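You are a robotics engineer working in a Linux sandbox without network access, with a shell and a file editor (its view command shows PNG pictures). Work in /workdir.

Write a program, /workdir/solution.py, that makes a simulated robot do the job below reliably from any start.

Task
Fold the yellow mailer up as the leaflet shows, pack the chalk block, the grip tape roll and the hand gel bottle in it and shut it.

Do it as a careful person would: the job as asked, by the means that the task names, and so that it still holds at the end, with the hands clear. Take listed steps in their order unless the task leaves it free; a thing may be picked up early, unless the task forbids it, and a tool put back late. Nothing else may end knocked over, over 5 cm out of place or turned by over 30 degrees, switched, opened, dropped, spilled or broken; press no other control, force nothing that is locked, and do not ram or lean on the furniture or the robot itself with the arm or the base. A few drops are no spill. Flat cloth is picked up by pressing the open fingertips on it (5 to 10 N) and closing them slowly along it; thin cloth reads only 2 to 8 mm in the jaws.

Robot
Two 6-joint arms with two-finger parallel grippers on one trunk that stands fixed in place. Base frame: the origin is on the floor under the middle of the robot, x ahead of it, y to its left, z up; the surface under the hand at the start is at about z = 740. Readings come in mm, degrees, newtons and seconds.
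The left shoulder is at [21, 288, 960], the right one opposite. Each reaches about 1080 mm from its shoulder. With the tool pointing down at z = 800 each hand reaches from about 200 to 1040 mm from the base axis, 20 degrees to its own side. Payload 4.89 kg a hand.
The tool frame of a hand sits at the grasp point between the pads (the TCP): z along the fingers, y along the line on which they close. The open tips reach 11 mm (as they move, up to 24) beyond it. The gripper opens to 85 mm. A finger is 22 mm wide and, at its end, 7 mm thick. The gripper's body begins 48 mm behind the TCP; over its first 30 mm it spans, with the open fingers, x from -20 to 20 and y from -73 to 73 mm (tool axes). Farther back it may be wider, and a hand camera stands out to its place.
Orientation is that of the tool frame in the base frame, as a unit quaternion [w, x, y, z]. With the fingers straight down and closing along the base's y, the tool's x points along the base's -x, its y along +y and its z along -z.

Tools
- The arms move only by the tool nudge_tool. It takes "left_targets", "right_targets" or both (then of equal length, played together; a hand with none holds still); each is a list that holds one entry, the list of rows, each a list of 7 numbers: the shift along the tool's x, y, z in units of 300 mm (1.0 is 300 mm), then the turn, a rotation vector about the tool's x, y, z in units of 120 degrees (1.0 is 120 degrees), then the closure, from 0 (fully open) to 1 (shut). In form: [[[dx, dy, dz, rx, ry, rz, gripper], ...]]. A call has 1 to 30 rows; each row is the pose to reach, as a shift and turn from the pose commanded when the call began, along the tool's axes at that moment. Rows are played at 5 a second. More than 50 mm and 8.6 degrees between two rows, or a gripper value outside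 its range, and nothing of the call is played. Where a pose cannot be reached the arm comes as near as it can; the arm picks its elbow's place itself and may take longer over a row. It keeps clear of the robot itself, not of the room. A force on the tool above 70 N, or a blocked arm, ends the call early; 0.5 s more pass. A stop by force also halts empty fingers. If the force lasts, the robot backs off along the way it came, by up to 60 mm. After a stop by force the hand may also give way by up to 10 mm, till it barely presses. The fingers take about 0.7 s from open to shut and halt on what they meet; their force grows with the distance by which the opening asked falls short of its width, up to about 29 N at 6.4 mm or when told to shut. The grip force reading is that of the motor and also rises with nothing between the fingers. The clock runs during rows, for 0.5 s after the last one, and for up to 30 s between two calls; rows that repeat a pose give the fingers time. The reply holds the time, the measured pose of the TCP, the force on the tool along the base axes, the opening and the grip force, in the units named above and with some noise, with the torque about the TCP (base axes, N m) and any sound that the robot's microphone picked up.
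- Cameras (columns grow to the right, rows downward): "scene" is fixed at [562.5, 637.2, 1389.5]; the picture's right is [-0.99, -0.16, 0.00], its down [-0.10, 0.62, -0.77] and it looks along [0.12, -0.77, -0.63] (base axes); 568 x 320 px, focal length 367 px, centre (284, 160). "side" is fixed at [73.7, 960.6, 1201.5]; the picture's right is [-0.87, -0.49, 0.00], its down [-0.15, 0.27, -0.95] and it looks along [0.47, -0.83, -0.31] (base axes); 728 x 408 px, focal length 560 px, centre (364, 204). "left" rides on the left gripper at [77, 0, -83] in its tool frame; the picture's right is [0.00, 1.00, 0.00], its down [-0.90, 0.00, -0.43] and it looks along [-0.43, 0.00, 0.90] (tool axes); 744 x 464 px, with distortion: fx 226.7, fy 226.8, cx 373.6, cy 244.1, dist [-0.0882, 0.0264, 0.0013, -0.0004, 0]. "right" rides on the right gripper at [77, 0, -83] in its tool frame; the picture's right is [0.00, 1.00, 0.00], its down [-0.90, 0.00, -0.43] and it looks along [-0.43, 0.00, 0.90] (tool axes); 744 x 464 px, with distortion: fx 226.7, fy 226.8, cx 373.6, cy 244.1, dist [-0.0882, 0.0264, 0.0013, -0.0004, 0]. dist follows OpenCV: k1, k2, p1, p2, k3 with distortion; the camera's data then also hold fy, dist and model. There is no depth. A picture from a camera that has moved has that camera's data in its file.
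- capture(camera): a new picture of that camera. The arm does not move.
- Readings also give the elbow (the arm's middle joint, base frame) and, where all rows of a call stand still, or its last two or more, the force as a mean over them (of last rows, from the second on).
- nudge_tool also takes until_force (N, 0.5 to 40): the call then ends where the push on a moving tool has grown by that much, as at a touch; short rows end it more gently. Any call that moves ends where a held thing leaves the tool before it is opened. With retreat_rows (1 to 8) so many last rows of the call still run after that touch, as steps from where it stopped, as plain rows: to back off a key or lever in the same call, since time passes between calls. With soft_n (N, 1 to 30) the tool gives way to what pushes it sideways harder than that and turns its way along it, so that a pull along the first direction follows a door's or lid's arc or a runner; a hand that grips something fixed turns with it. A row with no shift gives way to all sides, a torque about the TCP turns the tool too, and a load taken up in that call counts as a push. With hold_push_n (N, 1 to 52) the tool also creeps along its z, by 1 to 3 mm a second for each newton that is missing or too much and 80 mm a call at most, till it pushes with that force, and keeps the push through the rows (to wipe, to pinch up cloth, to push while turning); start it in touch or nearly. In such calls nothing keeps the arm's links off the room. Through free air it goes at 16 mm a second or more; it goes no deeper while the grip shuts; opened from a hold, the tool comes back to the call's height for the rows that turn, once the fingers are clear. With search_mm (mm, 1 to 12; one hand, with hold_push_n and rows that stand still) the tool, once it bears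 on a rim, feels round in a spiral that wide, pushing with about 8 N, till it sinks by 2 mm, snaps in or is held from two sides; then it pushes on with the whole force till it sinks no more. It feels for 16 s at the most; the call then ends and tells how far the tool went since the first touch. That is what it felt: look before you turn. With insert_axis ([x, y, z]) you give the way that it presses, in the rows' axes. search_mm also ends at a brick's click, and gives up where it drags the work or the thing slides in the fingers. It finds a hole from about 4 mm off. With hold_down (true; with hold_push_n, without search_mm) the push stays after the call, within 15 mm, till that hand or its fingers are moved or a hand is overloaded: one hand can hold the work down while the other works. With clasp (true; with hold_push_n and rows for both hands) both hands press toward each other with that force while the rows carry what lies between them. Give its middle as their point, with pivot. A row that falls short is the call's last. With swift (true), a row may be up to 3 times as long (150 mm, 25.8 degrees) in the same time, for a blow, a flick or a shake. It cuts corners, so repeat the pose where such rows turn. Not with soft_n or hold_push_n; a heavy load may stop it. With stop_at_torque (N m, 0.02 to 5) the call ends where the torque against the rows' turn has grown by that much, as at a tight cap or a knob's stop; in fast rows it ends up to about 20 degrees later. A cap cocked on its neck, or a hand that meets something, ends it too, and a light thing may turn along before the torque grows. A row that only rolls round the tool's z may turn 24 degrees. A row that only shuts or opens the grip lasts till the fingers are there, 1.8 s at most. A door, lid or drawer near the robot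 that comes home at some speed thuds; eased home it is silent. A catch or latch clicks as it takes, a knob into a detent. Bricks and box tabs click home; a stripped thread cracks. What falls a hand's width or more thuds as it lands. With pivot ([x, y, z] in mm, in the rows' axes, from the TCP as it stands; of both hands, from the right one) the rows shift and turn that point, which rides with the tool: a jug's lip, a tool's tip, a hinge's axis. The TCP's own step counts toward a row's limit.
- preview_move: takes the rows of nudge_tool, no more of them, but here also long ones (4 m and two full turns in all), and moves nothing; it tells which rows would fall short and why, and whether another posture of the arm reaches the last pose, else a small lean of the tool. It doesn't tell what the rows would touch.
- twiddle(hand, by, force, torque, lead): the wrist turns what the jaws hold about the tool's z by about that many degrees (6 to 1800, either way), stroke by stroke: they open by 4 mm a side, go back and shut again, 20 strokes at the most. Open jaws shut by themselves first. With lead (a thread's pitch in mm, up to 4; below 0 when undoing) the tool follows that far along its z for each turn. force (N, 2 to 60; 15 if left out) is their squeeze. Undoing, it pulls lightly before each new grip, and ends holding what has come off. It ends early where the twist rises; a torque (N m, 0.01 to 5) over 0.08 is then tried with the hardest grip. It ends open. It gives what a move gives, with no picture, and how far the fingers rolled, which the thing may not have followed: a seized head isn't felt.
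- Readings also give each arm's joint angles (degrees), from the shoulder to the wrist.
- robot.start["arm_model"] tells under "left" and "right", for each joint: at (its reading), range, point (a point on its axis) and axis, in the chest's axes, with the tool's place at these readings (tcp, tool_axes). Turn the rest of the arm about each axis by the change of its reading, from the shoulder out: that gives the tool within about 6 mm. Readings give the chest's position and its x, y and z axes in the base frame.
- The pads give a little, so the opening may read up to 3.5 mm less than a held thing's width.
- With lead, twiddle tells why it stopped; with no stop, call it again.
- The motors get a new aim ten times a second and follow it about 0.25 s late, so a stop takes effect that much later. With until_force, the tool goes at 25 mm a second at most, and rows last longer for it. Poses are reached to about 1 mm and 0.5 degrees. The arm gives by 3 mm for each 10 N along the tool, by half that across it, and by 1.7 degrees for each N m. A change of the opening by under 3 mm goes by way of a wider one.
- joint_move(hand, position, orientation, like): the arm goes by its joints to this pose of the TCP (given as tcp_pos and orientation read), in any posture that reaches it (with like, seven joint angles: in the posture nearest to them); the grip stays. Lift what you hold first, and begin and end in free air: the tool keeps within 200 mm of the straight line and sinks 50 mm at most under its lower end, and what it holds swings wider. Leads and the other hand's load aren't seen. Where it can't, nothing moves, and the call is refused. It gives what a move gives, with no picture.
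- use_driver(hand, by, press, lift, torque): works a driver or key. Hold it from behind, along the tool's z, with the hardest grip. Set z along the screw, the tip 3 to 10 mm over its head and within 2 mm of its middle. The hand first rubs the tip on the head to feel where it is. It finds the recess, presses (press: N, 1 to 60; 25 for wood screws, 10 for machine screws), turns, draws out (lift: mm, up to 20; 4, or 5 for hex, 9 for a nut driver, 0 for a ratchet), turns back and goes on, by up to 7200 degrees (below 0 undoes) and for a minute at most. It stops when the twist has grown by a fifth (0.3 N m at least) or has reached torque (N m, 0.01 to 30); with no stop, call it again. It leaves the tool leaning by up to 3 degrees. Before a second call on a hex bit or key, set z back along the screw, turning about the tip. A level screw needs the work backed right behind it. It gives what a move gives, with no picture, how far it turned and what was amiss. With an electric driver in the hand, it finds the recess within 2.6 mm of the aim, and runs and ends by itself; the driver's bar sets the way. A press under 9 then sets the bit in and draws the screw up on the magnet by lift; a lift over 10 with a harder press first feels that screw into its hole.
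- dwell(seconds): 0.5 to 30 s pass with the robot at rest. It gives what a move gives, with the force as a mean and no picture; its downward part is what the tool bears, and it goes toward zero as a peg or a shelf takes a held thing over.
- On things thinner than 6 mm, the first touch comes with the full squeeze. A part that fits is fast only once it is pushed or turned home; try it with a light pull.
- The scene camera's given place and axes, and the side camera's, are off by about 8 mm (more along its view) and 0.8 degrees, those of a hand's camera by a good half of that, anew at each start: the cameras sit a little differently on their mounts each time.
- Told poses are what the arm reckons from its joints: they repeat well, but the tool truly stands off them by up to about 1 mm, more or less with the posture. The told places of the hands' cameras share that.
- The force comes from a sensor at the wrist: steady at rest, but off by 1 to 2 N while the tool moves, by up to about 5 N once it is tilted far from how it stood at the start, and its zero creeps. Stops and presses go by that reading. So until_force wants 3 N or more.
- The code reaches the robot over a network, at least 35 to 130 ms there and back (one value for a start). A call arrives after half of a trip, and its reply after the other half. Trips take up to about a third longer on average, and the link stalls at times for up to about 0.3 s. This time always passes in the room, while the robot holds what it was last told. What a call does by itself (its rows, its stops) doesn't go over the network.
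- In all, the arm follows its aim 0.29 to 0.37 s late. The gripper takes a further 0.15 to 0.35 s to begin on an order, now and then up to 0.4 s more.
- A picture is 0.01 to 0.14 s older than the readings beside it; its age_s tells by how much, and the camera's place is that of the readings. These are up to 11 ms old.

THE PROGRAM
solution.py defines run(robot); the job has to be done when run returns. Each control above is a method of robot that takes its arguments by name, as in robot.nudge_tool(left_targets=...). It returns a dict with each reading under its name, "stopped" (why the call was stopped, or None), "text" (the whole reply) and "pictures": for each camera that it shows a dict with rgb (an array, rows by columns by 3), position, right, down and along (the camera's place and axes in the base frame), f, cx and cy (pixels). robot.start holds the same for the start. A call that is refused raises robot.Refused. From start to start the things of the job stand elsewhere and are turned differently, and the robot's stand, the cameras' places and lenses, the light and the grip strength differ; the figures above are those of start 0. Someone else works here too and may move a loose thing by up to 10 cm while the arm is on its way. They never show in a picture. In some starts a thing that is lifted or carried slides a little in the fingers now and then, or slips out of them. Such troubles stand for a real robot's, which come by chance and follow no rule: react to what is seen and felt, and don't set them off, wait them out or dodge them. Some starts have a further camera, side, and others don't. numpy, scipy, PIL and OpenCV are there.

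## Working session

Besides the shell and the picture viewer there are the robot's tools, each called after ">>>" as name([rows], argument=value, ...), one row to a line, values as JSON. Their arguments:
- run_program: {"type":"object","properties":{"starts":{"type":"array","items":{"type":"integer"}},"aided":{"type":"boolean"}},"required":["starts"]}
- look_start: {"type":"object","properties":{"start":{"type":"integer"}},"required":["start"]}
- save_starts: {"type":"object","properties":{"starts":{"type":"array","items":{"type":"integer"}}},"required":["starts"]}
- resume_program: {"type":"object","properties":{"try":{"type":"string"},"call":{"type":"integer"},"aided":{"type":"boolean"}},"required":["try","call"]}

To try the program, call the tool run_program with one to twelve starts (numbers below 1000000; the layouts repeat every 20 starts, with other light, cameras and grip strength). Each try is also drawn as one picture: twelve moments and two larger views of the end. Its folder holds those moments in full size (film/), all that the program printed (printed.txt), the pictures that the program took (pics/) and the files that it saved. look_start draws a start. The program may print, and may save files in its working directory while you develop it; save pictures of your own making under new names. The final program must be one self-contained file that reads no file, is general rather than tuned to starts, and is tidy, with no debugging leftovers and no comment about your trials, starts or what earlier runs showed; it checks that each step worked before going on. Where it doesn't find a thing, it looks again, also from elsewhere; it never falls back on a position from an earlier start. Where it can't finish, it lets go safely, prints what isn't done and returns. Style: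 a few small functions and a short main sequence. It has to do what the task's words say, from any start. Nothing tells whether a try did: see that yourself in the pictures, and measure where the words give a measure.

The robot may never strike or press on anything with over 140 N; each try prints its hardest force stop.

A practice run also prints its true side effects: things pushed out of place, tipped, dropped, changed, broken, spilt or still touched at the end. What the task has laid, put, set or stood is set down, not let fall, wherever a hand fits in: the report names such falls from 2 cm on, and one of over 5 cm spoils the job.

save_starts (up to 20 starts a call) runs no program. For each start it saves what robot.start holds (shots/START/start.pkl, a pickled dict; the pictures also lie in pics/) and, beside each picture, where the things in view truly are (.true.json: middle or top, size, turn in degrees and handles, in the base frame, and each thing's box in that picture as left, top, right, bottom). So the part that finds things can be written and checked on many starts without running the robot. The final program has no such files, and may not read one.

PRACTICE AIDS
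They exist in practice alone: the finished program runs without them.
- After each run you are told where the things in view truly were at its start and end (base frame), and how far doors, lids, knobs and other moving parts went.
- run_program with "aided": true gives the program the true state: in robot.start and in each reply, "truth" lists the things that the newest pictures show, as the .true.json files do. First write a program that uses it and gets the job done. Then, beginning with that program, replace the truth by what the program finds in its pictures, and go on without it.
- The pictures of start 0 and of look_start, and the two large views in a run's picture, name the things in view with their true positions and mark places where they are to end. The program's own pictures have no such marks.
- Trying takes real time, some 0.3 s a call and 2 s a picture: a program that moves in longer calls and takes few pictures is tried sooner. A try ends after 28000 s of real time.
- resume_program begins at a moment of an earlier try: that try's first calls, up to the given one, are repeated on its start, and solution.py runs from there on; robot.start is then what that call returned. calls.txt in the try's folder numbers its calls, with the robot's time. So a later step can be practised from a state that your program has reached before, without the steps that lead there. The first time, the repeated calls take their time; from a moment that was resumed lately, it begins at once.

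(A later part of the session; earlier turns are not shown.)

```bash
cd /workdir && cat see.py
```

```text
# ---------------------------------------------------------------- seeing
class View:
    """A hand camera's picture. `camera` holds the error of its mount and the colour that it gives to the table."""

    def __init__(self, picture, camera):
        self.picture, self.camera = picture, camera
        self.axes = np.array([picture['right'], picture['down'], picture['along']])

    def project(self, points, mount=None):
        mount = self.camera['mount'] if mount is None else mount
        p = self.picture
        local = ((points - p['position']) @ self.axes.T - mount[:3]) @ turn(*mount[3:])
        depth = np.maximum(local[..., 2], 5.0)
        x, y = local[..., 0] / depth, local[..., 1] / depth
        k1, k2, p1, p2, k3 = p.get('dist', [0] * 5)
        r2 = np.minimum(x * x + y * y, 9.0)
        gain = 1 + k1 * r2 + k2 * r2 ** 2 + k3 * r2 ** 3
        return np.stack([(x * gain + 2 * p1 * x * y + p2 * (r2 + 2 * x * x)) * p['f'] + p['cx'] - 0.5,
                         (y * gain + p1 * (r2 + 2 * y * y) + 2 * p2 * x * y) * p.get('fy', p['f']) + p['cy'] - 0.5], -1)

    def colours(self, points):
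        """Red, green and blue at a grid of points, with the table as 1; 0 outside the picture."""
        pixels = self.project(points).astype(np.float32)
        rgb = cv2.remap(self.picture['rgb'].astype(np.float32), pixels, None, cv2.INTER_LINEAR)
        return np.moveaxis(rgb / self.camera['table'], -1, 0)


def grid(x, y, z, step):
    """Points of a level patch that spans the ranges x and y."""
    xs, ys = np.meshgrid(np.arange(*x, step), np.arange(*y, step), indexing='ij')
    return np.stack([xs, ys, np.full(xs.shape, TABLE + z)], -1).astype(float)


def yellow(r, g, b):
    return (b < 0.62 * np.minimum(r, g)) & (r > 0.8 * g) & (r < 1.6 * g) & (g > 0.15)


def outline(corners, z):
    """Points along a line that runs anticlockwise round the mailer's right half, and along its mirror image, with their normals."""
    points, normals = [], []
    for a, b in zip(np.array(corners[:-1], float), np.array(corners[1:], float)):
        length = np.linalg.norm(b - a)
        if length > 9:
            n = int(length / 4)
            points += [[*p, z] for p in np.linspace(a, b, n + 2)[1:-1]]
            normals += [[(b - a)[1] / length, (a - b)[0] / length, 0]] * n
    return np.array([np.vstack([v, np.array(v) * [-1, 1, 1]]) for v in (points, normals)])


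PANEL = [(160, -56), (212.7, -53), (212.7, -42), (214.8, -39), (214.8, -23), (212.7, -19), (212.7, 19), (214.8, 23), (214.8, 39),
         (212.7, 42), (212.7, 53), (160, 56)]
BLANK = outline([(13, -113.8), (94, -113.8), (95, -111.7), (124, -109.8), (149.4, -96.2), (149.4, -65), (153, -60), *PANEL, (153, 60),
                 (149.3, 65), (149.3, 96), (124, 109.7), (119, 114), (113, 120), (108.3, 126.7), (119, 140.5), (132.6, 165), (132.6, 205.5),
                 (86.5, 221.8), (82.2, 229), (82.2, 258), (76.4, 271.6), (72, 274), (64, 277), (0, 277)], 2.8)
PANELS = outline([(112, -60), (153, -60), *PANEL, (153, 60), (112, 60)], 2.8)
FOOT = outline([(0, -60.4), (96, -60.4), (99.7, -58), (99.7, 60)], 0.5)


def search_outline(views, shape, x, y, yaws, step=4):
    """The place [x, y, yaw] within the ranges at which the shape has yellow on its inner side only."""
    reach = int(np.abs(shape[0]).max() / step) + 5
    patch = grid((x[0] - reach * step, x[1] + reach * step), (y[0] - reach * step, y[1] + reach * step), shape[0, 0, 2], step)
    seen = 0
    for view in views:
        r, g, b = view.colours(patch)
        seen = seen + np.where(yellow(r, g, b), 1.0, -1.0 * (g > 0.3)).astype(np.float32)
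    best = []
    for yaw in yaws:
        pattern = np.zeros((2 * reach + 1, 2 * reach + 1), np.float32)
        for distance in (-12, -6, 6, 12):
            cells = np.rint((shape[0] + distance * shape[1]) @ turn(z=yaw).T / step).astype(int) + reach
            np.add.at(pattern, (cells[:, 0], cells[:, 1]), -np.sign(distance))
        score = cv2.matchTemplate(seen, pattern, cv2.TM_CCORR)
        i, j = np.unravel_index(score.argmax(), score.shape)
        best.append((score[i, j], *patch[i + reach, j + reach, :2], yaw))
    return np.array(max(best)[1:])


def edges(view, shape, box, reach):
    """The points of the shape near which the yellow ends, with the pixels where it does and the way across the edge there."""
    points, normals = box.point(shape[0]), shape[1] @ box.axes.T
    offsets = np.arange(-reach - 3, reach + 3.1, 0.5)
    r, g, b = view.colours(points[:, None] + offsets[:, None] * normals[:, None])
    fall = np.maximum(-np.gradient((r + g) / 2 - b, axis=1), 0)
    is_yellow = yellow(r, g, b)
    ends = is_yellow[:, :-12] & ~is_yellow[:, 12:] & (g[:, 12:] > 0.02)
    peak = (fall[:, 6:-6] * ends).argmax(1) + 6
    weight = fall ** 2 * (np.abs(np.arange(len(offsets)) - peak[:, None]) <= 5)
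    found = points + ((weight @ offsets) / (weight.sum(1) + 1e-9))[:, None] * normals
    pixels = view.project(found)
    way = view.project(found + np.cross([0, 0, 1], normals)) - pixels
    across = way[:, ::-1] * [1, -1] / np.maximum(np.linalg.norm(way, axis=1), 1e-9)[:, None]
    good = ends.any(1)
    return shape[0][good], pixels[good], across[good]


def fit_outline(views, shape, place, cameras=()):
    """Refines the mailer's place, and the mounts of the given cameras; also tells which of the shape's points agree."""
    def errors(values):
        box = Frame(*values[:3])
        mounts = {id(camera): values[3 + 6 * k:9 + 6 * k] for k, camera in enumerate(cameras)}
        return np.concatenate([((view.project(box.point(points), mounts.get(id(view.camera))) - pixels) * across).sum(1)
                               for view, (points, pixels, across) in zip(views, found)])

    values = np.concatenate([place, *(camera['mount'] for camera in cameras)])
    firmness = np.r_[0.02, 0.02, 0.05, np.tile([0.1] * 3 + [0.4] * 3, len(cameras))]
    prior = np.r_[place, np.zeros(6 * len(cameras))]
    for reach in (14, 8, 4, 3):
        found = [edges(view, shape, Frame(*values[:3]), reach) for view in views]
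        values = least_squares(lambda v: np.r_[errors(v), firmness * (v - prior)], values, loss='cauchy', f_scale=reach / 6).x
        for k, camera in enumerate(cameras):
            camera['mount'] = values[3 + 6 * k:9 + 6 * k]
    return values[:3], np.vstack([points for points, _, _ in found])[np.abs(errors(values)) < 1.0]


def balance(view, box):
    """Takes the colour of the table round the flat blank as the camera's unit."""
    around = view.colours(box.point(BLANK[0] + 25 * BLANK[1])[None])[:, 0].T
    around = around[(around[:, 1] > 0.6 * np.percentile(around[:, 1], 80)) & ~yellow(*around.T)]
    view.camera['table'] = view.camera['table'] * np.median(around, axis=0)


def table_edges(views, place):
    """Where the table ends toward the robot (x) and on the left (y)."""
    def border(patch):
        """The first row of the patch that is table."""
        rise = 0
        for view in views:
            r, g, b = view.colours(patch)
            bare = ~yellow(r, g, b) & (r > 0.03)
            rise = rise + (np.clip(r[4:] - r[:-4], 0, 0.5) * bare[4:] * bare[:-4]).sum(1)
        return patch[rise.argmax() + 2, 0]

    x, y = place[:2]
    front = border(grid((x - 380, x - 40), (y - 400, y + 150), 0, 1))[0] - 1.5
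    return front, border(grid((front + 10, front + 250), (y + 100, y + 450), 0, 1).swapaxes(0, 1)[::-1])[1]


def block(xs, ys, zs, chamfer=0.0):
    return np.array([(x - np.sign(x) * chamfer * k, y - np.sign(y) * chamfer * (1 - k), z) for x in xs for y in ys for z in zs for k in (0, 1)])


# size; colour: a test; solid: the corners of the part that has this colour; white: a white spot beside that part
LOOKS = {
    'hand gel bottle': dict(size=(85, 40, 22), colour=lambda r, g, b: (r < 0.62 * g) & (b > 1.05 * g) & (b < 1.6 * g),
                            solid=block((-42, 25), (-20, 20), (4, 19), 3.5), white=(34, 0, 17)),
    'chalk block': dict(size=(75, 50, 30), colour=lambda r, g, b: (r < 0.9 * g) & (b > 1.5 * g),
                        solid=block((-37, 37), (-25, -6), (30,)), white=(0, 20, 30)),
    'grip tape roll': dict(size=(51, 51, 25), colour=lambda r, g, b: (r < 0.76 * g) & (b > 0.62 * g) & (b < 1.05 * g),
                           solid=np.array([(25.5 * cosd(a), 25.5 * sind(a), z) for a in range(0, 360, 15) for z in (1, 25)]), white=None)}
WAYS = np.array([(cosd(a), sind(a)) for a in range(0, 360, 10)]).T


def fit_item(view, looks, blob, floor):
    """Lays the item's coloured part, as the camera would see it, over the points of a blob: (misfit, [x, y, yaw])."""
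    eye = view.picture['position'] + view.camera['mount'][:3] @ view.axes
    extent = (blob[:, :2] @ WAYS).max(0)

    def errors(v):
        rays = Frame(*v[:3]).point(looks['solid'] + [0, 0, floor]) - eye
        return ((eye + rays * (blob[0, 2] - eye[2]) / rays[:, 2:])[:, :2] @ WAYS).max(0) + v[3] - extent

    def whiteness(v):
        spot = grid((-3, 4), (-3, 4), floor - TABLE, 2) + looks['white']
        return view.colours(Frame(*v[:3]).point(spot))[2].mean()

    long = np.linalg.eigh(np.cov(blob[:, :2].T))[1][:, 1]
    yaws = np.degrees(np.arctan2(long[1], long[0])) + np.array([0, 180] if looks['white'] else [0])
    fits = [least_squares(errors, [*blob[:, :2].mean(0), yaw, 0], diff_step=1e-4) for yaw in yaws]
    fit = max(fits, key=lambda f: whiteness(f.x)) if looks['white'] else fits[0]
    misfit = np.sqrt(np.mean(fit.fun ** 2)) + abs(fit.x[3]) / 2
    slant = np.linalg.norm(fit.x[:2] - eye[:2]) / (eye[2] - TABLE)
    return (misfit + 2 * slant if misfit < 3 else np.inf), fit.x[:3]


def spot_item(views, name, x, y, floor=0.0):
    """The item's place [x, y, yaw] within these ranges, lying `floor` mm over the table; None if no view shows it whole."""
    looks, fits = LOOKS[name], [(np.inf, None)]
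    patch = grid(x, y, floor + looks['size'][2], 1.0)
    for view in views:
        r, g, b = view.colours(patch)
        mask = cv2.morphologyEx((looks['colour'](r, g, b) & (g > 0.22)).astype(np.uint8), cv2.MORPH_OPEN, np.ones((3, 3)))
        count, labels, stats, _ = cv2.connectedComponentsWithStats(cv2.morphologyEx(mask, cv2.MORPH_CLOSE, np.ones((5, 5))))
        fits += [fit_item(view, looks, patch[labels == k], floor) for k in range(1, count) if 700 < stats[k, 4] < 5000]
    return min(fits, key=lambda fit: fit[0])[1]
```

```bash
cd /workdir && cat place.py fold.py
```

```text
# ---------------------------------------------------------------- finding and placing the blank
OVERHANG = 20.0             # while folding, the table's edge lies this far in front of the mailer's middle
MIDDLE = (0.0, 50.0, 0.0)   # of the flat blank
NOTCH = (121.5, 122.3)      # between a back ear and a wing
SHOULDER = {'left': (60.0, 420.0), 'right': (60.0, -420.0)}


def upright(hand, x, y, z, roll=0.0, gap=85.0, reach=885.0):
    """The fingers down at that point, the wrist leaning toward the shoulder as far as it must to reach it."""
    away = np.array([x, y]) - SHOULDER[hand]
    lean = np.degrees(np.arcsin(np.clip((np.linalg.norm(away) - reach) / 266, 0, 0.7))) * unit(away)
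    return np.r_[x, y, TABLE + z, lean[1], -lean[0], roll, gap]


def find_blank(arms, calibrate=False):
    for x in (None, 620, 780, 500):
        if x:
            arms.move({hand: [lifted(arms.pose[hand], 200), upright(hand, x, 80 - 170 * SIDE[hand], 290)] for hand in HANDS}, still=2)
        views = arms.look(*HANDS)
        rough = search_outline(views, BLANK, (380, 1000), (-250, 450), range(-180, 180, 3))
        place, agreed = fit_outline(views, BLANK, rough, list(arms.camera.values()) * calibrate)
        if len(agreed) > 0.7 * len(BLANK[0]):
            return place
    raise Failed('the flat mailer was not found')


def survey(arms):
    """Calibrates the hand cameras on the flat blank; gives its place and the table's front and left edge."""
    for _ in range(3):
        place, views = find_blank(arms, calibrate=True), []
        x, y, _ = Frame(*place).point(MIDDLE)
        for ahead, aside, z, roll in ((0, 130, 230, 90), (60, 110, 130, 35), (10, 130, 150, -15)):
            arms.move({hand: [upright(hand, x + ahead, y - SIDE[hand] * aside, z, SIDE[hand] * roll)] for hand in HANDS}, still=2)
            views += arms.look(*HANDS)
        for view in views[:2]:
            balance(view, Frame(*place))
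        place, agreed = fit_outline(views, BLANK, place, list(arms.camera.values()))
        print('calibrated', place.round(1), len(agreed), {h: c['mount'].round(1) for h, c in arms.camera.items()})
        if len(agreed) > 0.45 * len(views) * len(BLANK[0]):
            return place, table_edges(views[:2], place)
    raise Failed('the cameras do not agree on the flat mailer')


def distance(points, name, place):
    """How far points on the table are from an item."""
    local = np.abs(Frame(*place).local(points)[..., :2])
    length, width, _ = LOOKS[name]['size']
    if length == width:
        return np.linalg.norm(local, axis=-1) - width / 2
    return np.linalg.norm(np.maximum(local - [length / 2, width / 2], 0), axis=-1)


def places_along(route, step):
    places = [route[0]]
    for goal in route[1:]:
        change = goal - places[-1]
        n = int(np.ceil((np.hypot(*change[:2]) + 3 * abs(change[2])) / step))
        places += list(np.linspace(places[-1], goal, n + 1)[1:])
    return np.array(places)


def swept(route):
    return np.array([Frame(*place).point(BLANK[0, ::2]) for place in places_along(route, 25)])


def plan_slide(place, goal, items, edges):
    """The shortest way for the blank to the goal that keeps it off the items and the fingers on the table."""
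    def cost(route):
        points = swept(route)
        notches = np.array([Frame(*p).point([(s * NOTCH[0], NOTCH[1], 0) for s in (-1, 1)]) for p in places_along(route, 25)])
        margins = [distance(points, name, at).min(1) - 25 for name, at in items.items()]
        margins += [edges[1] + 45 - points[..., 1].max(1), edges[0] + 440 - points[..., 0].max(1),
                    edges[1] - 25 - notches[..., 1].max(1), notches[..., 0].min(1) - edges[0] - 25]
        return 25 * len(points) + 0.1 * np.sum(np.maximum(-np.array(margins), 0) ** 3)

    def through(x, y, part):
        yaw = place[2] + part * (goal[2] - place[2])
        return np.r_[([x, y, 0] - turn(z=yaw) @ MIDDLE)[:2], yaw]

    place = np.r_[place[:2], goal[2] + wrap(place[2] - goal[2])]
    routes = [[place, goal]] + [[place, through(edges[0] + x, edges[1] - y, a), through(edges[0] + x, edges[1] - y, b), goal]
                                for x in range(80, 290, 30) for y in range(170, 270, 20) for a, b in ((0, 0), (0, 1), (0.3, 0.7), (1, 1))]
    return min(routes, key=cost)


def slide(arms, route):
    """Cages the blank with a fingertip in each notch and slides it along the route, as far as the wrists can turn; gives the place reached."""
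    places = places_along(route, 6.5)
    if abs(places[-1, 2] - places[0, 2]) > 100:
        places = places[np.abs(places[:, 2] - places[-1, 2]) > 85]
    middle = places[[0, -1], 2].mean()
    flip, spin = (1 if sind(middle) < 0 else -1), wrap(middle + 90, 180) - middle

    def finger(hand, place, spread, z):
        x, y, _ = Frame(*place).point([flip * SIDE[hand] * (NOTCH[0] + spread), NOTCH[1] + spread / 4, 0])
        pose = upright(hand, x, y, z, place[2] + spin, 0)
        frame = axes(pose)
        corner = sum(size * np.tanh(frame[2, k] * 10) * frame[:, k] for k, size in ((0, 11), (1, 7)))
        return resting(shifted(pose, corner[0], corner[1]))

    def both(keys, **options):
        arms.move({hand: [finger(hand, *key) for key in keys] for hand in HANDS}, **options)

    first, last = places[0], places[-1]
    both([(first, 14, 80), (first, 14, 25), (first, 14, 10), (first, 14, 5)], still=2)
    seen, agreed = fit_outline(arms.look(*HANDS), BLANK, first)
    print('at the notches', (seen - first).round(1), len(agreed))
    if len(agreed) < 50 or np.abs(seen - first).max() > 6:
        both([(first, 14, 60)])
        return first
    both([(first, 14, -0.5)] * 2 + [(first, 7, -0.5)] + [(place, 0, -0.5) for place in places], mm=45, still=1)
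    both([(last, 4, -0.5), (last, 6, 8), (last, 8, 60)], mm=30)
    return last


def place_blank(arms, goal, items, edges):
    """Brings the flat blank to the table's edge, where fingers can get under it."""
    for _ in range(7):
        place = find_blank(arms)
        seen(place, [])
        if (np.abs(place - goal) < [3, 8, 1.5]).all():
            return Frame(*place)
        route = plan_slide(place, goal, items, edges)
        print('route', np.round(route), {name: distance(swept(route), name, at).min().round() for name, at in items.items()})
        x, y, _ = Frame(*slide(arms, route)).point(MIDDLE)
        arms.move({hand: [upright(hand, x, y - 150 * SIDE[hand], 170, gap=0)] for hand in HANDS}, still=2)
    raise Failed('the flat mailer could not be slid to the edge of the table')


def find_item(arms, name, edges, views=()):
    """Looks for an item in these views and then from more places over the table."""
    x, y = (edges[0] - 20, edges[0] + 520), (edges[1] - 760, edges[1])
    place = spot_item(views, name, x, y)
    for ahead, aside, roll in ((250, 520, 0), (330, 600, 40), (150, 450, -30), (330, 400, 0), (200, 250, 0)):
        if place is None:
            arms.move({'right': [lifted(arms.pose['right'], 240), upright('right', edges[0] + ahead, edges[1] - aside, 240, roll)]}, still=2)
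            views[:] = arms.look('right')
            place = spot_item(views, name, x, y)
    if place is None:
        raise Failed(f'the {name} was not found')
    return place


# ---------------------------------------------------------------- folding the walls and ears
CARD = 2.8          # thickness
WALL_Y = 59.0       # front and back crease
SIDE_X = 98.3       # side creases
EAR_X = 94.8        # ear creases
HEIGHT = 55.0       # walls, crease to crease


def beside(box, hand):
    """A pose clear of the mailer, from which the hand's camera sees its side."""
    return box.pose(hand, 165, -15, 125, out=20)


def relocate(arms, box, shape, *hands):
    """Finds the mailer anew by the parts of its outline that lie on the table; the given hands go beside it for that."""
    for rise in (0, 70):
        arms.move({hand: [shifted(beside(box, hand), z=rise)] for hand in hands}, still=2)
        views = arms.look(*HANDS)
        place, agreed = fit_outline(views, shape, box.place)
        seen(place, agreed)
        if len(agreed) > 30 and np.ptp(agreed[:, 1]) > 80:
            return Frame(*place), views
    raise Failed('the mailer is not where it was left')


def lies_flat(views, box, x, y):
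    """Whether card still covers the table on both sides at that point of the blank."""
    spots = box.point([[(x, y, CARD), (-x, y, CARD)]])
    return all(np.any([yellow(*view.colours(spots))[0] for view in views], axis=0))


def hold_down(arms, box, hand, x=45.0, y=15.0, over=85.0, depth=13.0, **lean):
    """Presses the card on the table with the closed fingers."""
    spot = resting(box.pose(hand, x, y, CARD, **{'out': 30, **lean}))
    arms.move({hand: [shifted(spot, z=over), shifted(spot, z=12)]}, still=3)
    before = arms.force(hand)
    arms.move({hand: [shifted(spot, z=-depth)]}, mm=5, still=3)
    push = arms.force(hand) - before
    if push[2] < 0.8 * depth or arms.measured(hand)[2] > spot[2] + 3:
        raise Failed('the holding hand is not on the flat card')
    arms.move({hand: [shifted(arms.pose[hand], *(0.45 * push[:2]))]}, still=2)
    note('held', hand)


def hold_inside(arms, box, hand):
    """Holds the bottom down with the hand turned so that it fits between the folded ears."""
    hold_down(arms, box, hand, 30, -5, depth=7, out=25, roll=90)


def let_go(arms, hand, height=100.0):
    here = arms.pose[hand]
    arms.move({hand: [shifted(here, z=7), shifted(here, z=14), lifted(here, height)]})


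def behind(box, hand, contact, normal, reach, **lean):
    """The closed fingers behind a panel: they touch its edge at `contact`, `reach` mm from their ends."""
    pose = box.pose(hand, *contact, **lean)
    frame = axes(pose)
    normal = box.axes @ (np.array(normal) * [SIDE[hand], 1, 1])
    across = unit(normal - (normal @ frame[:, 2]) * frame[:, 2])
    thickness = 11 * abs(across @ frame[:, 0]) + 12 * abs(across @ frame[:, 1])
    return shifted(pose, *(reach * frame[:, 2] - thickness * across))


def against(box, hand, contact, normal, **lean):
    """The closed fingers with their end on a panel at `contact`, on the side to which `normal` points."""
    pose = box.pose(hand, *contact, **lean)
    normal = box.axes @ (np.array(normal) * [SIDE[hand], 1, 1])
    x, y, z = axes(pose).T @ normal
    return shifted(pose, *(normal * (CARD / 2 + 11 * abs(x) + max(7 * abs(y), 12.7 * abs(y) + 4 * z))))


def fold_back_wall(arms, box):
    """Rocks the blank over the table's edge, gets a finger under the lid and bends the back wall far over with it."""
    def rocker(tilt):
        return resting(box.pose('right', 45, -OVERHANG - 68 * cosd(tilt) - 11, CARD - 68 * sind(tilt), out=30))

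    def under(angle, x=83.0):
        contact = (x, WALL_Y + 191 * cosd(angle), 191 * sind(angle))
        return behind(box, 'left', contact, (0, -sind(angle), cosd(angle)), 27, out=52, back=19, roll=-70)

    def on_back(angle, r):
        part = np.interp(r, [46, 180], [0, 1])
        contact = (60 * part, WALL_Y + r * cosd(angle), CARD / 2 + r * sind(angle))
        return against(box, 'left', contact, (0, sind(angle), -cosd(angle)), out=25 + 25 * part, back=15, roll=-70)

    def swing(start, end, step):
        arms.move({'left': [under(a) for a in np.arange(start, end, step)] + [under(end)]}, still=2)

    arms.move({'right': [shifted(rocker(0), z=70), shifted(rocker(0), z=10)], 'left': [shifted(under(20, 125), z=50), under(20, 120)]})
    arms.move({'right': [rocker(0), rocker(7), rocker(14)]}, mm=5)
    arms.move({'left': [under(16.5, 105), under(16.5), under(19)]}, mm=15)
    note('under', 'right', 'left')
    arms.move({'right': [shifted(rocker(14), z=15), shifted(rocker(0), z=25)]})
    hold_down(arms, box, 'right', 40, 15, over=25, back=-10)
    swing(19, 85, 1.3)
    note('85', 'right', 'left')
    swing(80, 38, -7)
    let_go(arms, 'right', 35)
    hold_down(arms, box, 'right', 145, 2, over=25)
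    swing(40, 75, 5)
    swing(75, 130, 1.3)
    down = [on_back(130, r) for r in (180, 140, 90, 46)]
    arms.move({'left': down}, mm=15)
    arms.move({'left': [on_back(a, 46) for a in range(133, 155, 3)]}, still=2)
    note('back 154', 'right', 'left')
    arms.wait(13)
    arms.move({'left': [on_back(140, 46)] + down[::-1]}, mm=20)
    swing(125, 80, -7)
    arms.move({'left': [under(66, 130), box.pose('left', 190, 60, 220, out=35)]})
    let_go(arms, 'right')
    note('back done')


def fold_front_wall(arms, box):
    def pushing(angle, r=44.0):
        return box.pose('right', 55, -WALL_Y - r * cosd(angle) - 5, r * sind(angle) - 5, back=-35, roll=90)

    hold_down(arms, box, 'left')
    arms.move({'right': [box.pose('right', 55, -140, 60, back=-35, roll=90), box.pose('right', 55, -132, -22, back=-35, roll=90)]})
    arms.move({'right': [pushing(-20)] + [pushing(a) for a in (*range(-5, 130, 12), *range(132, 154, 3))]}, mm=15, still=2)
    note('front 150', 'right', 'left')
    arms.wait(13)
    arms.move({'right': [pushing(a) for a in range(140, 49, -15)] + [box.pose('right', 110, -110, 90, back=-25, roll=40)]})
    note('front released', 'right', 'left')


def ear_pose(box, hand, end, angle, wall=87.0, r=40.0):
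    """The finger behind an ear of the front (end = -1) or the back wall (end = 1)."""
    up, inward = np.array([0, end * cosd(wall), sind(wall)]), np.array([0, -end * sind(wall), cosd(wall)])
    along = np.array([1.0, 0, 0])
    contact = [EAR_X, end * WALL_Y, CARD / 2] + 13 * up + r * (cosd(angle) * along + sind(angle) * inward)
    if end > 0:
        lean = dict(out=np.interp(angle, [45, 90, 150], [42, 28, 12]), back=np.interp(angle, [45, 120], [0, -12]))
    else:
        lean = dict(out=np.interp(angle, [0, 60, 150], [10, 18, 12]))
    pose = against(box, hand, contact, sind(angle) * along - cosd(angle) * inward, **lean)
    return shifted(pose, z=max(0.0, resting(box.pose(hand, 0, 0, CARD + 4, **lean))[2] - pose[2]))


def fold_ears(arms, box, hand):
    away = box.axes @ [SIDE[hand] * 35, 0, 75]
    for end in (-1, 1):
        there = [ear_pose(box, hand, end, angle) for angle in range(-18, 151, 12)]
        back = [ear_pose(box, hand, end, angle) for angle in range(135, 59, -15)]
        arms.move({hand: [shifted(there[0], *away), *there]}, still=12)
        note('ear', hand)
        arms.move({hand: [*back, shifted(back[-1], *away)]})
```

```bash
cd /workdir && cat sides.py pack.py lid.py dbg.py main.py mk.sh res.sh
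```

```text
# ---------------------------------------------------------------- rolling the side walls
def square_walls(arms, box, hand):
    """Nudges the front and the back wall upright, so that the ears lie low enough for the side walls."""
    def at(x, y, z):
        return box.pose(hand, x, y, z, out=25)

    arms.move({hand: [at(190, 60, 130), at(190, 108, 125), at(118, 108, 120), at(118, 90, 120), at(118, 75, 120), at(118, 60, 120)]}, mm=25, still=2)
    note('back nudged', hand)
    arms.move({hand: [at(118, 80, 120), at(118, 100, 120), at(190, 100, 125), at(170, -90, 100), at(60, -90, 85), at(60, -90, 46)]}, mm=30)
    arms.move({hand: [at(60, -70, 46)]}, mm=5, still=2)
    note('front nudged', hand)
    arms.move({hand: [at(60, -80, 46), at(60, -90, 50), at(60, -90, 90)]})


def side_under(box, hand, angle, r=88.0):
    contact = (SIDE_X + r * cosd(angle), -55.5, r * sind(angle))
    return behind(box, hand, contact, (-sind(angle), 0, cosd(angle)), np.interp(angle, [20, 70], [30, 24]),
                  back=np.interp(angle, [30, 90], [-34, -27]), out=np.interp(angle, [25, 90], [-5, 10]))


def side_over(box, hand, angle, d=42.0):
    """The finger on the inner wall, which is turned by `angle` from pointing straight up."""
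    top = np.array([SIDE_X - 6.7 * sind(angle / 2), 0, CARD / 2 + HEIGHT + 6.7 * cosd(angle / 2)])
    contact = top + d * np.array([-sind(angle), 0, cosd(angle)]) + [0, np.interp(angle, [0, 50], [-35, -5]), 0]
    return against(box, hand, contact, (cosd(angle), 0, sind(angle)), out=np.interp(angle, [0, 40, 80], [18, 10, 0]),
                   back=np.interp(angle, [0, 50], [-22, 0]))


def astride(box, hand, inner_x, inner_z, out, gap):
    """The jaws across the side wall, given by the end of the inner pad."""
    return box.pose(hand, inner_x + gap / 2 * cosd(out), -5, inner_z - gap / 2 * sind(out), out=out, gap=gap)


def roll_side(arms, box, hand):
    """Raises a side wall from under its overhanging corner, rolls the inner wall over and pinches the tabs home."""
    start = side_under(box, hand, -4)
    arms.move({hand: [shifted(start, *(box.axes @ [0, -22, 110])), shifted(start, *(box.axes @ [0, -22, 0]))]})
    arms.move({hand: [side_under(box, hand, a) for a in range(-4, 89, 4)]}, mm=12, still=1)
    note('side up', hand)
    arms.move({hand: [side_over(box, hand, a) for a in range(0, 86, 5)]}, mm=8, still=1)
    note('side over', hand)
    down = (51, 65, 0, 20), (51, 64, 0, 40), (51, 63, 0, 56), (51, 56, 12, 56), (52, 42, 15, 56), (55, 30, 15, 52)
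    arms.move({hand: [astride(box, hand, *k) for k in down for _ in range(2)]}, mm=6)
    note('astride', hand)
    let_go(arms, OTHER[hand])
    arms.heard = ''
    shut = (62, 27, 8, 42), (68, 26, 4, 35), (74, 26, 2, 28), (80, 26, 0, 21), (85, 26, 0, 16), (88, 26, 0, 12), (91.5, 26, 0, 6.5)
    arms.move({hand: [astride(box, hand, *k) for k in shut for _ in range(3)]}, still=2)
    note('pinched', hand)
    arms.move({hand: [astride(box, hand, 91.5, 12, 0, 6.5)]}, mm=2, still=3)
    note('slid', hand)
    arms.move({hand: [astride(box, hand, 82, 12, 0, 26)] * 4 + [astride(box, hand, 82, 72, 0, 26)]}, mm=25)
    arms.move({hand: [box.pose(hand, 95, 10, 72)] * 3 + [box.pose(hand, 95, 10, 62)]})
    arms.move({hand: [box.pose(hand, 95, 10, 49)]}, mm=2, still=3)
    note('pressed', hand)
    arms.move({hand: [box.pose(hand, 95, 10, 60), box.pose(hand, 95, -5, 75)]}, mm=6, still=2)
    note('seated', hand)
    if 'click' not in arms.heard:
        raise Failed(f'the tabs of the {hand} wall did not click home')


def drag_box(arms, box, goal, hand):
    """Draws the box to `goal` by the hand's side wall and lets go of it."""
    def grip(frame, z, gap):
        return frame.pose(hand, 95, -5, z, gap=gap)

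    arms.move({hand: [grip(box, 75, 30)] * 3 + [grip(box, 30, 30)] + [grip(box, 30, 0)] * 5}, mm=25)
    if not 5 < arms.reply[hand + '_grip_width'] < 14:
        raise Failed('the side wall is not between the fingers')
    arms.move({hand: [grip(box, 31.5, 0), grip(goal, 31.5, 0), grip(goal, 30, 0)]}, mm=15, still=1)
    note('dragged', hand)
    arms.move({hand: [grip(goal, 30, 30)] * 5 + [grip(goal, 120, 30)]})
    return goal


def left_side_place(box):
    """Where the left arm has room for its elbow while it works from in front of the table."""
    x, y = SHOULDER['left']
    room = np.sqrt(max(0.0, 320 ** 2 - (box.place[0] - 185 - x) ** 2))
    return Frame(box.place[0], min(box.place[1], y - 186 - room), -90)


def fold_box(arms, box, edge):
    """Steps 2 to 5 of the leaflet."""
    left_panel = PANELS[:, PANELS[0, :, 0] < 0]
    fold_back_wall(arms, box)
    box, views = relocate(arms, box, PANELS, *HANDS)
    if lies_flat(views, box, 125, 200):
        raise Failed('the back wall did not stay up')
    fold_front_wall(arms, box)
    box, views = relocate(arms, box, PANELS, 'right')
    if lies_flat(views, box, 130, -100):
        raise Failed('the front wall did not stay up')
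    fold_ears(arms, box, 'right')
    for hand in ('right', 'left'):
        let_go(arms, OTHER[hand])
        box, _ = relocate(arms, box, PANELS, *HANDS)
        hold_inside(arms, box, hand)
        box, _ = relocate(arms, box, PANELS, OTHER[hand])
        if hand == 'right':
            fold_ears(arms, box, 'left')
    square_walls(arms, box, 'right')
    box, _ = relocate(arms, box, PANELS, 'right')
    roll_side(arms, box, 'right')
    box, _ = relocate(arms, box, left_panel, 'left')
    box = drag_box(arms, box, Frame(edge + OVERHANG, *left_side_place(box).place[1:]), 'right')
    hold_inside(arms, box, 'right')
    box, _ = relocate(arms, box, left_panel, 'left')
    roll_side(arms, box, 'left')
    arms.move({'right': [beside(box, 'right')]})
    return box


# ---------------------------------------------------------------- packing
# height of the finger ends on the item, turn of the jaws in the box, where it is set down, X to which it is then pushed
PACKING = {'hand gel bottle': (6, 0, (-28, 7), -57),
           'chalk block': (13, 0, (14, 7), -9),
           'grip tape roll': (13, 90, (49, -9), None)}


def packing_place(box, edges, items):
    """A place on the table for the open box, in easy reach of both hands and with room round every item."""
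    def cost(goal):
        ends = [np.abs(Frame(*goal).local([*at[:2], TABLE])[:2] - [0, 12]) - [132, 74] for at in items.values()]
        way = np.vstack([Frame(*p).point(grid((-100, 101), (-62, 63), -TABLE, 25)) for p in places_along([box.place, goal], 20)])
        margins = [np.linalg.norm(np.maximum(end, 0)) - 120 for end in ends] + [distance(way, name, at).min() - 20 for name, at in items.items()]
        return abs(goal[1] - 20) + abs(goal[0] - 560) / 2 + np.sum(np.minimum(margins, 0) ** 2)

    return Frame(*min((np.array([x, y, -90]) for x in np.arange(max(edges[0] + 80, 540), edges[0] + 240, 20)
                       for y in np.arange(-20, edges[1] - 190, 20)), key=cost))


def find_box(arms, box):
    """Finds the folded box by the foot of its walls."""
    for _ in range(3):
        arms.move({hand: [lifted(arms.pose[hand], 130), box.pose(hand, 200, -70, 130, out=20)] for hand in HANDS}, still=2)
        views = arms.look(*HANDS)
        place, agreed = fit_outline(views, FOOT, box.place)
        seen(place, agreed)
        if len(agreed) > 0.8 * len(FOOT[0]):
            return Frame(*place)
        x, y, yaw = box.place
        box = Frame(*search_outline(views, FOOT, (x - 120, x + 120), (y - 120, y + 120), np.arange(yaw - 45, yaw + 46, 3)))
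    raise Failed('the box is not where it was left')


def grasp_pose(name, place, z, gap):
    """The right hand across the item, its camera toward its shoulder."""
    away = place[:2] - SHOULDER['right']
    roll = np.degrees(np.arctan2(away[1], away[0]))
    if LOOKS[name]['white']:
        roll += wrap(place[2] - roll, 180)
    return upright('right', *place[:2], z, roll, gap, reach=900)


def pick(arms, name, place, edges, floor=0.0):
    """Grips the item that was last seen at `place` and lifts it a little; gives the hand's pitch on it."""
    height, width = PACKING[name][0] + floor, LOOKS[name]['size'][1]
    for _ in range(6):
        arms.move({'right': [lifted(arms.pose['right'], 110), grasp_pose(name, place, 110, 85), grasp_pose(name, place, 62, 85)]}, still=2)
        views = arms.look('right')
        aimed, place = place, find_item(arms, name, edges, views)
        print('item', name, aimed.round(1), place.round(1), G_item(name))
        if np.abs(grasp_pose(name, place, 62, 85) - arms.pose['right']).max() > 8:
            continue
        low = grasp_pose(name, place, height, width + 14)
        if not arms.touch('right', [grasp_pose(name, place, 48, width + 14), low], 10):
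            arms.move({'right': [opened(low, width - 7)]}, still=4)
            arms.move({'right': [shifted(arms.pose['right'], z=6)]}, still=1)
            note('gripped', 'right')
            if holds(arms, name):
                return low[3:5] @ [-sind(low[5]), cosd(low[5])]
            arms.move({'right': [opened(low, width + 14)]}, still=4)
    raise Failed(f'the {name} could not be gripped')


def holds(arms, name):
    return abs(arms.reply['right_grip_width'] - LOOKS[name]['size'][1] + 1.5) < 4


def pack_item(arms, box, name, place, edges):
    (height, spin, put, push), width = PACKING[name], LOOKS[name]['size'][1]

    def inside(x, z, gap, pitch=0.0):
        return box.pose('right', x, put[1], z, out=-pitch * sind(spin), back=pitch * cosd(spin), roll=spin, gap=gap)

    pitch = pick(arms, name, place, edges)
    tight, loose = width - 7, width + 7
    arms.move({'right': [lifted(arms.pose['right'], 85), inside(235, 85, tight, pitch), inside(put[0], 85, tight, pitch)]}, mm=30)
    note('over', 'right')
    arms.move({'right': [inside(put[0], height + 30, tight, pitch)]}, mm=20)
    arms.touch('right', [inside(put[0], height - 2, tight, pitch)], 4)
    note('down', 'right')
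    free = opened(arms.pose['right'], loose)
    arms.move({'right': [free] * 5 + [lifted(free, 75)]}, mm=20)
    if push is not None:
        start, end = put[0] + width / 2 + 21, push + width / 2 + 12.5
        arms.move({'right': [inside(start, 70, 0)] * 4 + [inside(start, 15, 0)]}, mm=20)
        arms.move({'right': [inside(start, 8, 0), inside(end, 8, 0), inside(end, 8, 0), inside(end + 6, 10, 0)]}, mm=6)
    arms.move({'right': [lifted(arms.pose['right'], 110), box.pose('right', 235, 0, 110, gap=40)]})
    note('packed', 'right')


# ---------------------------------------------------------------- shutting the lid
HINGE = np.array([0.0, 65.3, 56.4])     # of the lid, on the back wall
LID = 114.5                             # crease to crease
OPEN = -6.0                             # the open lid's tilt toward the front


def along(tilt):
    return np.array([0.0, -sind(tilt), cosd(tilt)])


def outward(tilt):
    return np.array([0.0, cosd(tilt), sind(tilt)])


def grip_wall(arms, box, hand):
    def grip(z, gap):
        return box.pose(hand, 95, -16, z, back=-36, gap=gap)

    arms.move({hand: [grip(130, 34), grip(60, 34), grip(42, 34)]}, mm=30, still=1)
    arms.move({hand: [grip(42, 0)]}, still=5)
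    note('wall gripped', hand)
    if not 5 < arms.reply[hand + '_grip_width'] < 14:
        raise Failed('the side wall is not between the fingers')


def release_wall(arms, box, hand):
    loose = opened(arms.pose[hand], 30)
    arms.move({hand: [loose] * 4 + [shifted(loose, *(70 * box.axes @ along(36))), box.pose(hand, 200, -100, 130, back=-20, gap=30)]})


def fold_wing(arms, box, hand, far=150):
    def wing(angle):
        side = np.array([1.0, 0, 0])
        contact = HINGE + [86.5, 0, 0] + 52 * along(OPEN) + 35 * (cosd(angle) * side - sind(angle) * outward(OPEN))
        contact[1] -= np.interp(angle, [0, 20, 60, 110], [0, 14, 12, 0])
        return against(box, hand, contact, sind(angle) * side + cosd(angle) * outward(OPEN),
                       out=np.interp(angle, [45, 90, 150], [45, 35, 25]), back=np.interp(angle, [45, 140], [0, -25]))

    away = box.axes @ [SIDE[hand] * 60, 0, 20]
    arms.move({hand: [box.pose(hand, 200, 0, 130, out=30), shifted(wing(-18), *away), wing(-18)]})
    arms.move({hand: [*map(wing, range(-10, far + 1, 10))]}, mm=10, still=16)
    note('wing', hand)
    arms.move({hand: [*map(wing, range(far - 15, 44, -15)), shifted(wing(45), *away)]})
    note('wing released', hand)


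def bend_tuck(arms, box, hand):
    """Breaks the tuck's crease by gripping the flap and turning it forward."""
    crease = np.array([45.0, 66.0, HINGE[2] + LID])

    def gripping(angle, d, gap):
        return box.pose(hand, *(crease + d * along(angle)), back=-angle, roll=90, gap=gap)

    arms.move({hand: [box.pose(hand, 180, 50, 250, roll=70, gap=70), gripping(0, 80, 70), gripping(0, 14, 70)]}, mm=30, still=1)
    arms.move({hand: [gripping(0, 14, 0)]}, still=6)
    note('tuck gripped', hand)
    if not 1 < arms.reply[hand + '_grip_width'] < 6:
        raise Failed('the tuck flap is not between the fingers')
    arms.move({hand: [gripping(a, 14, 0) for a in range(0, 77, 4)]}, still=8)
    note('tuck bent', hand)
    arms.move({hand: [gripping(a, 14, 0) for a in range(70, 39, -6)] + [gripping(40, 14, 24)] * 4 + [gripping(40, 65, 24)]})
    note('tuck released', hand)


def press_wall(arms, box, hand):
    """Holds the box down by the top of a side wall, clear of the lid."""
    spot = box.pose(hand, 103, 0, 56, out=25, roll=90)
    arms.move({hand: [shifted(spot, z=60), shifted(spot, z=10)]}, still=3)
    before = arms.force(hand)
    arms.move({hand: [shifted(spot, z=-10)]}, mm=4, still=3)
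    push = arms.force(hand) - before
    if push[2] < 10:
        raise Failed('the holding hand is not on the side wall')
    arms.move({hand: [shifted(arms.pose[hand], *(0.45 * push[:2]))]}, still=2)
    note('wall pressed', hand)


def shut_lid(arms, box, hand, gap=44.0):
    def crease(tilt):
        return HINGE + [-25, np.interp(tilt, [20, 45], [-3, 0]), 0] + LID * along(tilt)

    def on_tuck(tilt, angle, lean):
        """The front finger's end on the tuck, which is turned by `angle` from the lid."""
        normal = outward(tilt + angle)
        sunk = min(ahead * -outward(lean) @ normal + up * along(lean) @ normal for ahead, up in ((-4, 0), (3, 0), (8.7, 4)))
        end = crease(tilt) + 35 * along(tilt + angle) + (CARD / 2 - sunk) * normal
        return box.pose(hand, *(end + (4 + gap / 2) * outward(lean)), back=-lean, roll=90, gap=gap)

    def on_lid(tilt, lean):
        """The rear finger's end on the lid."""
        end = crease(tilt) - 30 * along(tilt) + CARD / 2 * outward(tilt)
        return box.pose(hand, *(end - gap / 2 * outward(lean)), back=-lean, roll=90, gap=gap)

    start = on_tuck(-14, 40, -8)
    arms.move({hand: [shifted(start, z=45)] * 3 + [start]}, mm=20)
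    for k in ((-3, 40, -8), (6, 43, -8), (12, 50, -8), (16, 62, -8), (19, 76, -8), (21, 90, -10), (23, 100, -11), (35, 100, 1), (50, 100, 16), (60, 100, 26), (69, 100, 35)):
        arms.move({hand: [on_tuck(*k)]}, mm=4, still=1)
        note(str(k), hand)
        if np.linalg.norm(arms.force(hand)) > 20:
            raise Failed('the lid jams')
    for k in ((70, 33), (75, 18), (80, 6), (85, -4), (90, -8), (93, -8)):
        arms.move({hand: [on_lid(*k)]}, mm=3, still=2)
        note(str(k), hand)
    arms.wait(10)
    arms.move({hand: [on_lid(86, -8), on_lid(78, -8), on_lid(60, -8)]}, mm=6)
    note('shut', hand)


def shut_box(arms, box):
    """Steps 6 and 7 of the leaflet."""
    grip_wall(arms, box, 'left')
    fold_wing(arms, box, 'right')
    release_wall(arms, box, 'left')
    arms.move({'right': [box.pose('right', 170, -20, 140)]})
    grip_wall(arms, box, 'right')
    fold_wing(arms, box, 'left')
    bend_tuck(arms, box, 'left')
    release_wall(arms, box, 'right')
    place, agreed = fit_outline(arms.look('right'), FOOT, box.place)
    seen(place, agreed)
    box = Frame(*place)
    press_wall(arms, box, 'right')
    shut_lid(arms, box, 'left')
    let_go(arms, 'right')
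    return find_box(arms, box)
import builtins, pickle
np.set_printoptions(suppress=True)
_log = open('log.txt', 'w')
def print(*a, **k):
    builtins.print(*a, **k, file=_log, flush=True)
G = {}; _all = open('texts.txt', 'w')
def truth(r):
    t = r.get('truth')
    if isinstance(t, dict): t = t.get('things', t)
    return {x['name'].replace('yellow mailer ', ''): x for x in (t or [])}
def true_place(r):
    m = truth(r)['yellow mailer']; return (m['centre'][0], m['centre'][1], m['yaw'])
def angles(r):
    ab = lambda k: ''.join(w[0] for w in k.split()[:-1]) + k.split()[-1][:4]
    return ' '.join('%s=%d' % (ab(k), round(v['now'])) for k, v in sorted(truth(r).items()) if 'now' in v and abs(v['now']) > 0.6)
def note(tag, *hands):
    a = G['arms']; r = a.reply; box = G.get('box') or Frame(0, 0, 0); m = truth(r).get('yellow mailer', {})
    s = '#%d %s t%.0f' % (G['n'][0], tag, r['t'])
    for h in hands:
        s += ' | %s %s d%s F%s g%.0f' % (h[0], box.local(a.measured(h)[:3]).round().astype(int), ((a.measured(h) - a.pose[h])[:3] @ box.axes).round(1), (a.force(h) @ box.axes).round(1), r[h + '_grip_width'])
    print(s, '|', angles(r), m.get('centre'), m.get('yaw'))
class Counting:
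    def __init__(s, robot, n): s._r = robot; s.start = robot.start; s.Refused = robot.Refused; G['n'] = [n]
    def __getattr__(s, k):
        f = getattr(s._r, k)
        def call(**kw):
            G['n'][0] += 1; r = f(**kw)
            if 'arms' in G:
                G.setdefault('state', {})[G['n'][0]] = ({h: p.tolist() for h, p in G['arms'].pose.items()}, {h: {k: v.tolist() for k, v in c.items()} for h, c in G['arms'].camera.items()}, dict(KEPT)); pickle.dump(G['state'], open('state.pkl', 'wb'))
            _all.write('#%d %s %s\n' % (G['n'][0], k, r['text'][:3000])); _all.flush()
            for l in r['text'].split('\n'):
                if any(w in l.lower() for w in ('sound', 'click', 'thud', 'hear', 'out of reach', 'stopped')): print('   #%d: %s' % (G['n'][0], l[:200]))
            return r
        return call
def begin(robot):
    n, (poses, cams, kept) = globals().get('RESUME', (0, ({}, {}, {}))); KEPT.update(kept)
    G['arms'] = Arms(Counting(robot, n)); G['arms'].pose.update({h: np.array(p) for h, p in poses.items()}); G['arms'].camera.update({h: {k: np.array(v) for k, v in c.items()} for h, c in cams.items()}); return G['arms']
def snap(*cams):
    for c in cams:
        try: G['arms'].robot.capture(camera=c)
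        except Exception as e: pass
def where():
    G['box'] = Frame(*true_place(G['arms'].reply)); return G['box']
KEPT = {}
def keep(**k):
    KEPT.update({a: ({n: np.array(v).tolist() for n, v in b.items()} if isinstance(b, dict) else np.array(b).tolist()) for a, b in k.items()})
def kept():
    return Frame(*KEPT['box']), KEPT['edges'], {n: np.array(v) for n, v in KEPT['items'].items()}
def seen(place, agreed):
    G['box'] = Frame(*place); keep(box=place); m = truth(G['arms'].reply).get('yellow mailer')
    print('#%d seen' % G['n'][0], place.round(1), len(agreed), m and (place - [*m['centre'][:2], m['yaw']]).round(1))
def G_item(name):
    t = truth(G['arms'].reply).get(name); return t and (t['centre'], t['yaw'])


# ---------------------------------------------------------------- the job
def run(robot):
    arms = begin(robot)
    try:
        _, edges = survey(arms)
        views = []
        items = {name: find_item(arms, name, edges, views) for name in PACKING}
        keep(edges=edges, items=items)
        box = place_blank(arms, np.array([edges[0] + OVERHANG, edges[1] - 210, -90]), items, edges)
        box = fold_box(arms, box, edges[0])
        box = find_box(arms, drag_box(arms, box, packing_place(box, edges, items), 'left'))
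        for name in PACKING:
            pack_item(arms, box, name, items[name], edges)
        shut_box(arms, find_box(arms, box))
        arms.wait(5); note('end')
    except Failed as e:
        print('FAILED', e); note('failed', 'left', 'right'); snap('left', 'right', 'scene')
#!/bin/bash
cat "$@" > /workdir/solution.py
#!/bin/bash
# res.sh TRY CALL exp.py : build solution.py for a resume
cd /workdir
python3 -c "
import pickle,glob
s=pickle.load(open(glob.glob('runs/$1*/state.pkl')[0],'rb')); print('RESUME =',($2,s[$2]))" > tmp/resume.py
./mk.sh $(cat parts.txt) dbg.py tmp/resume.py $3
```

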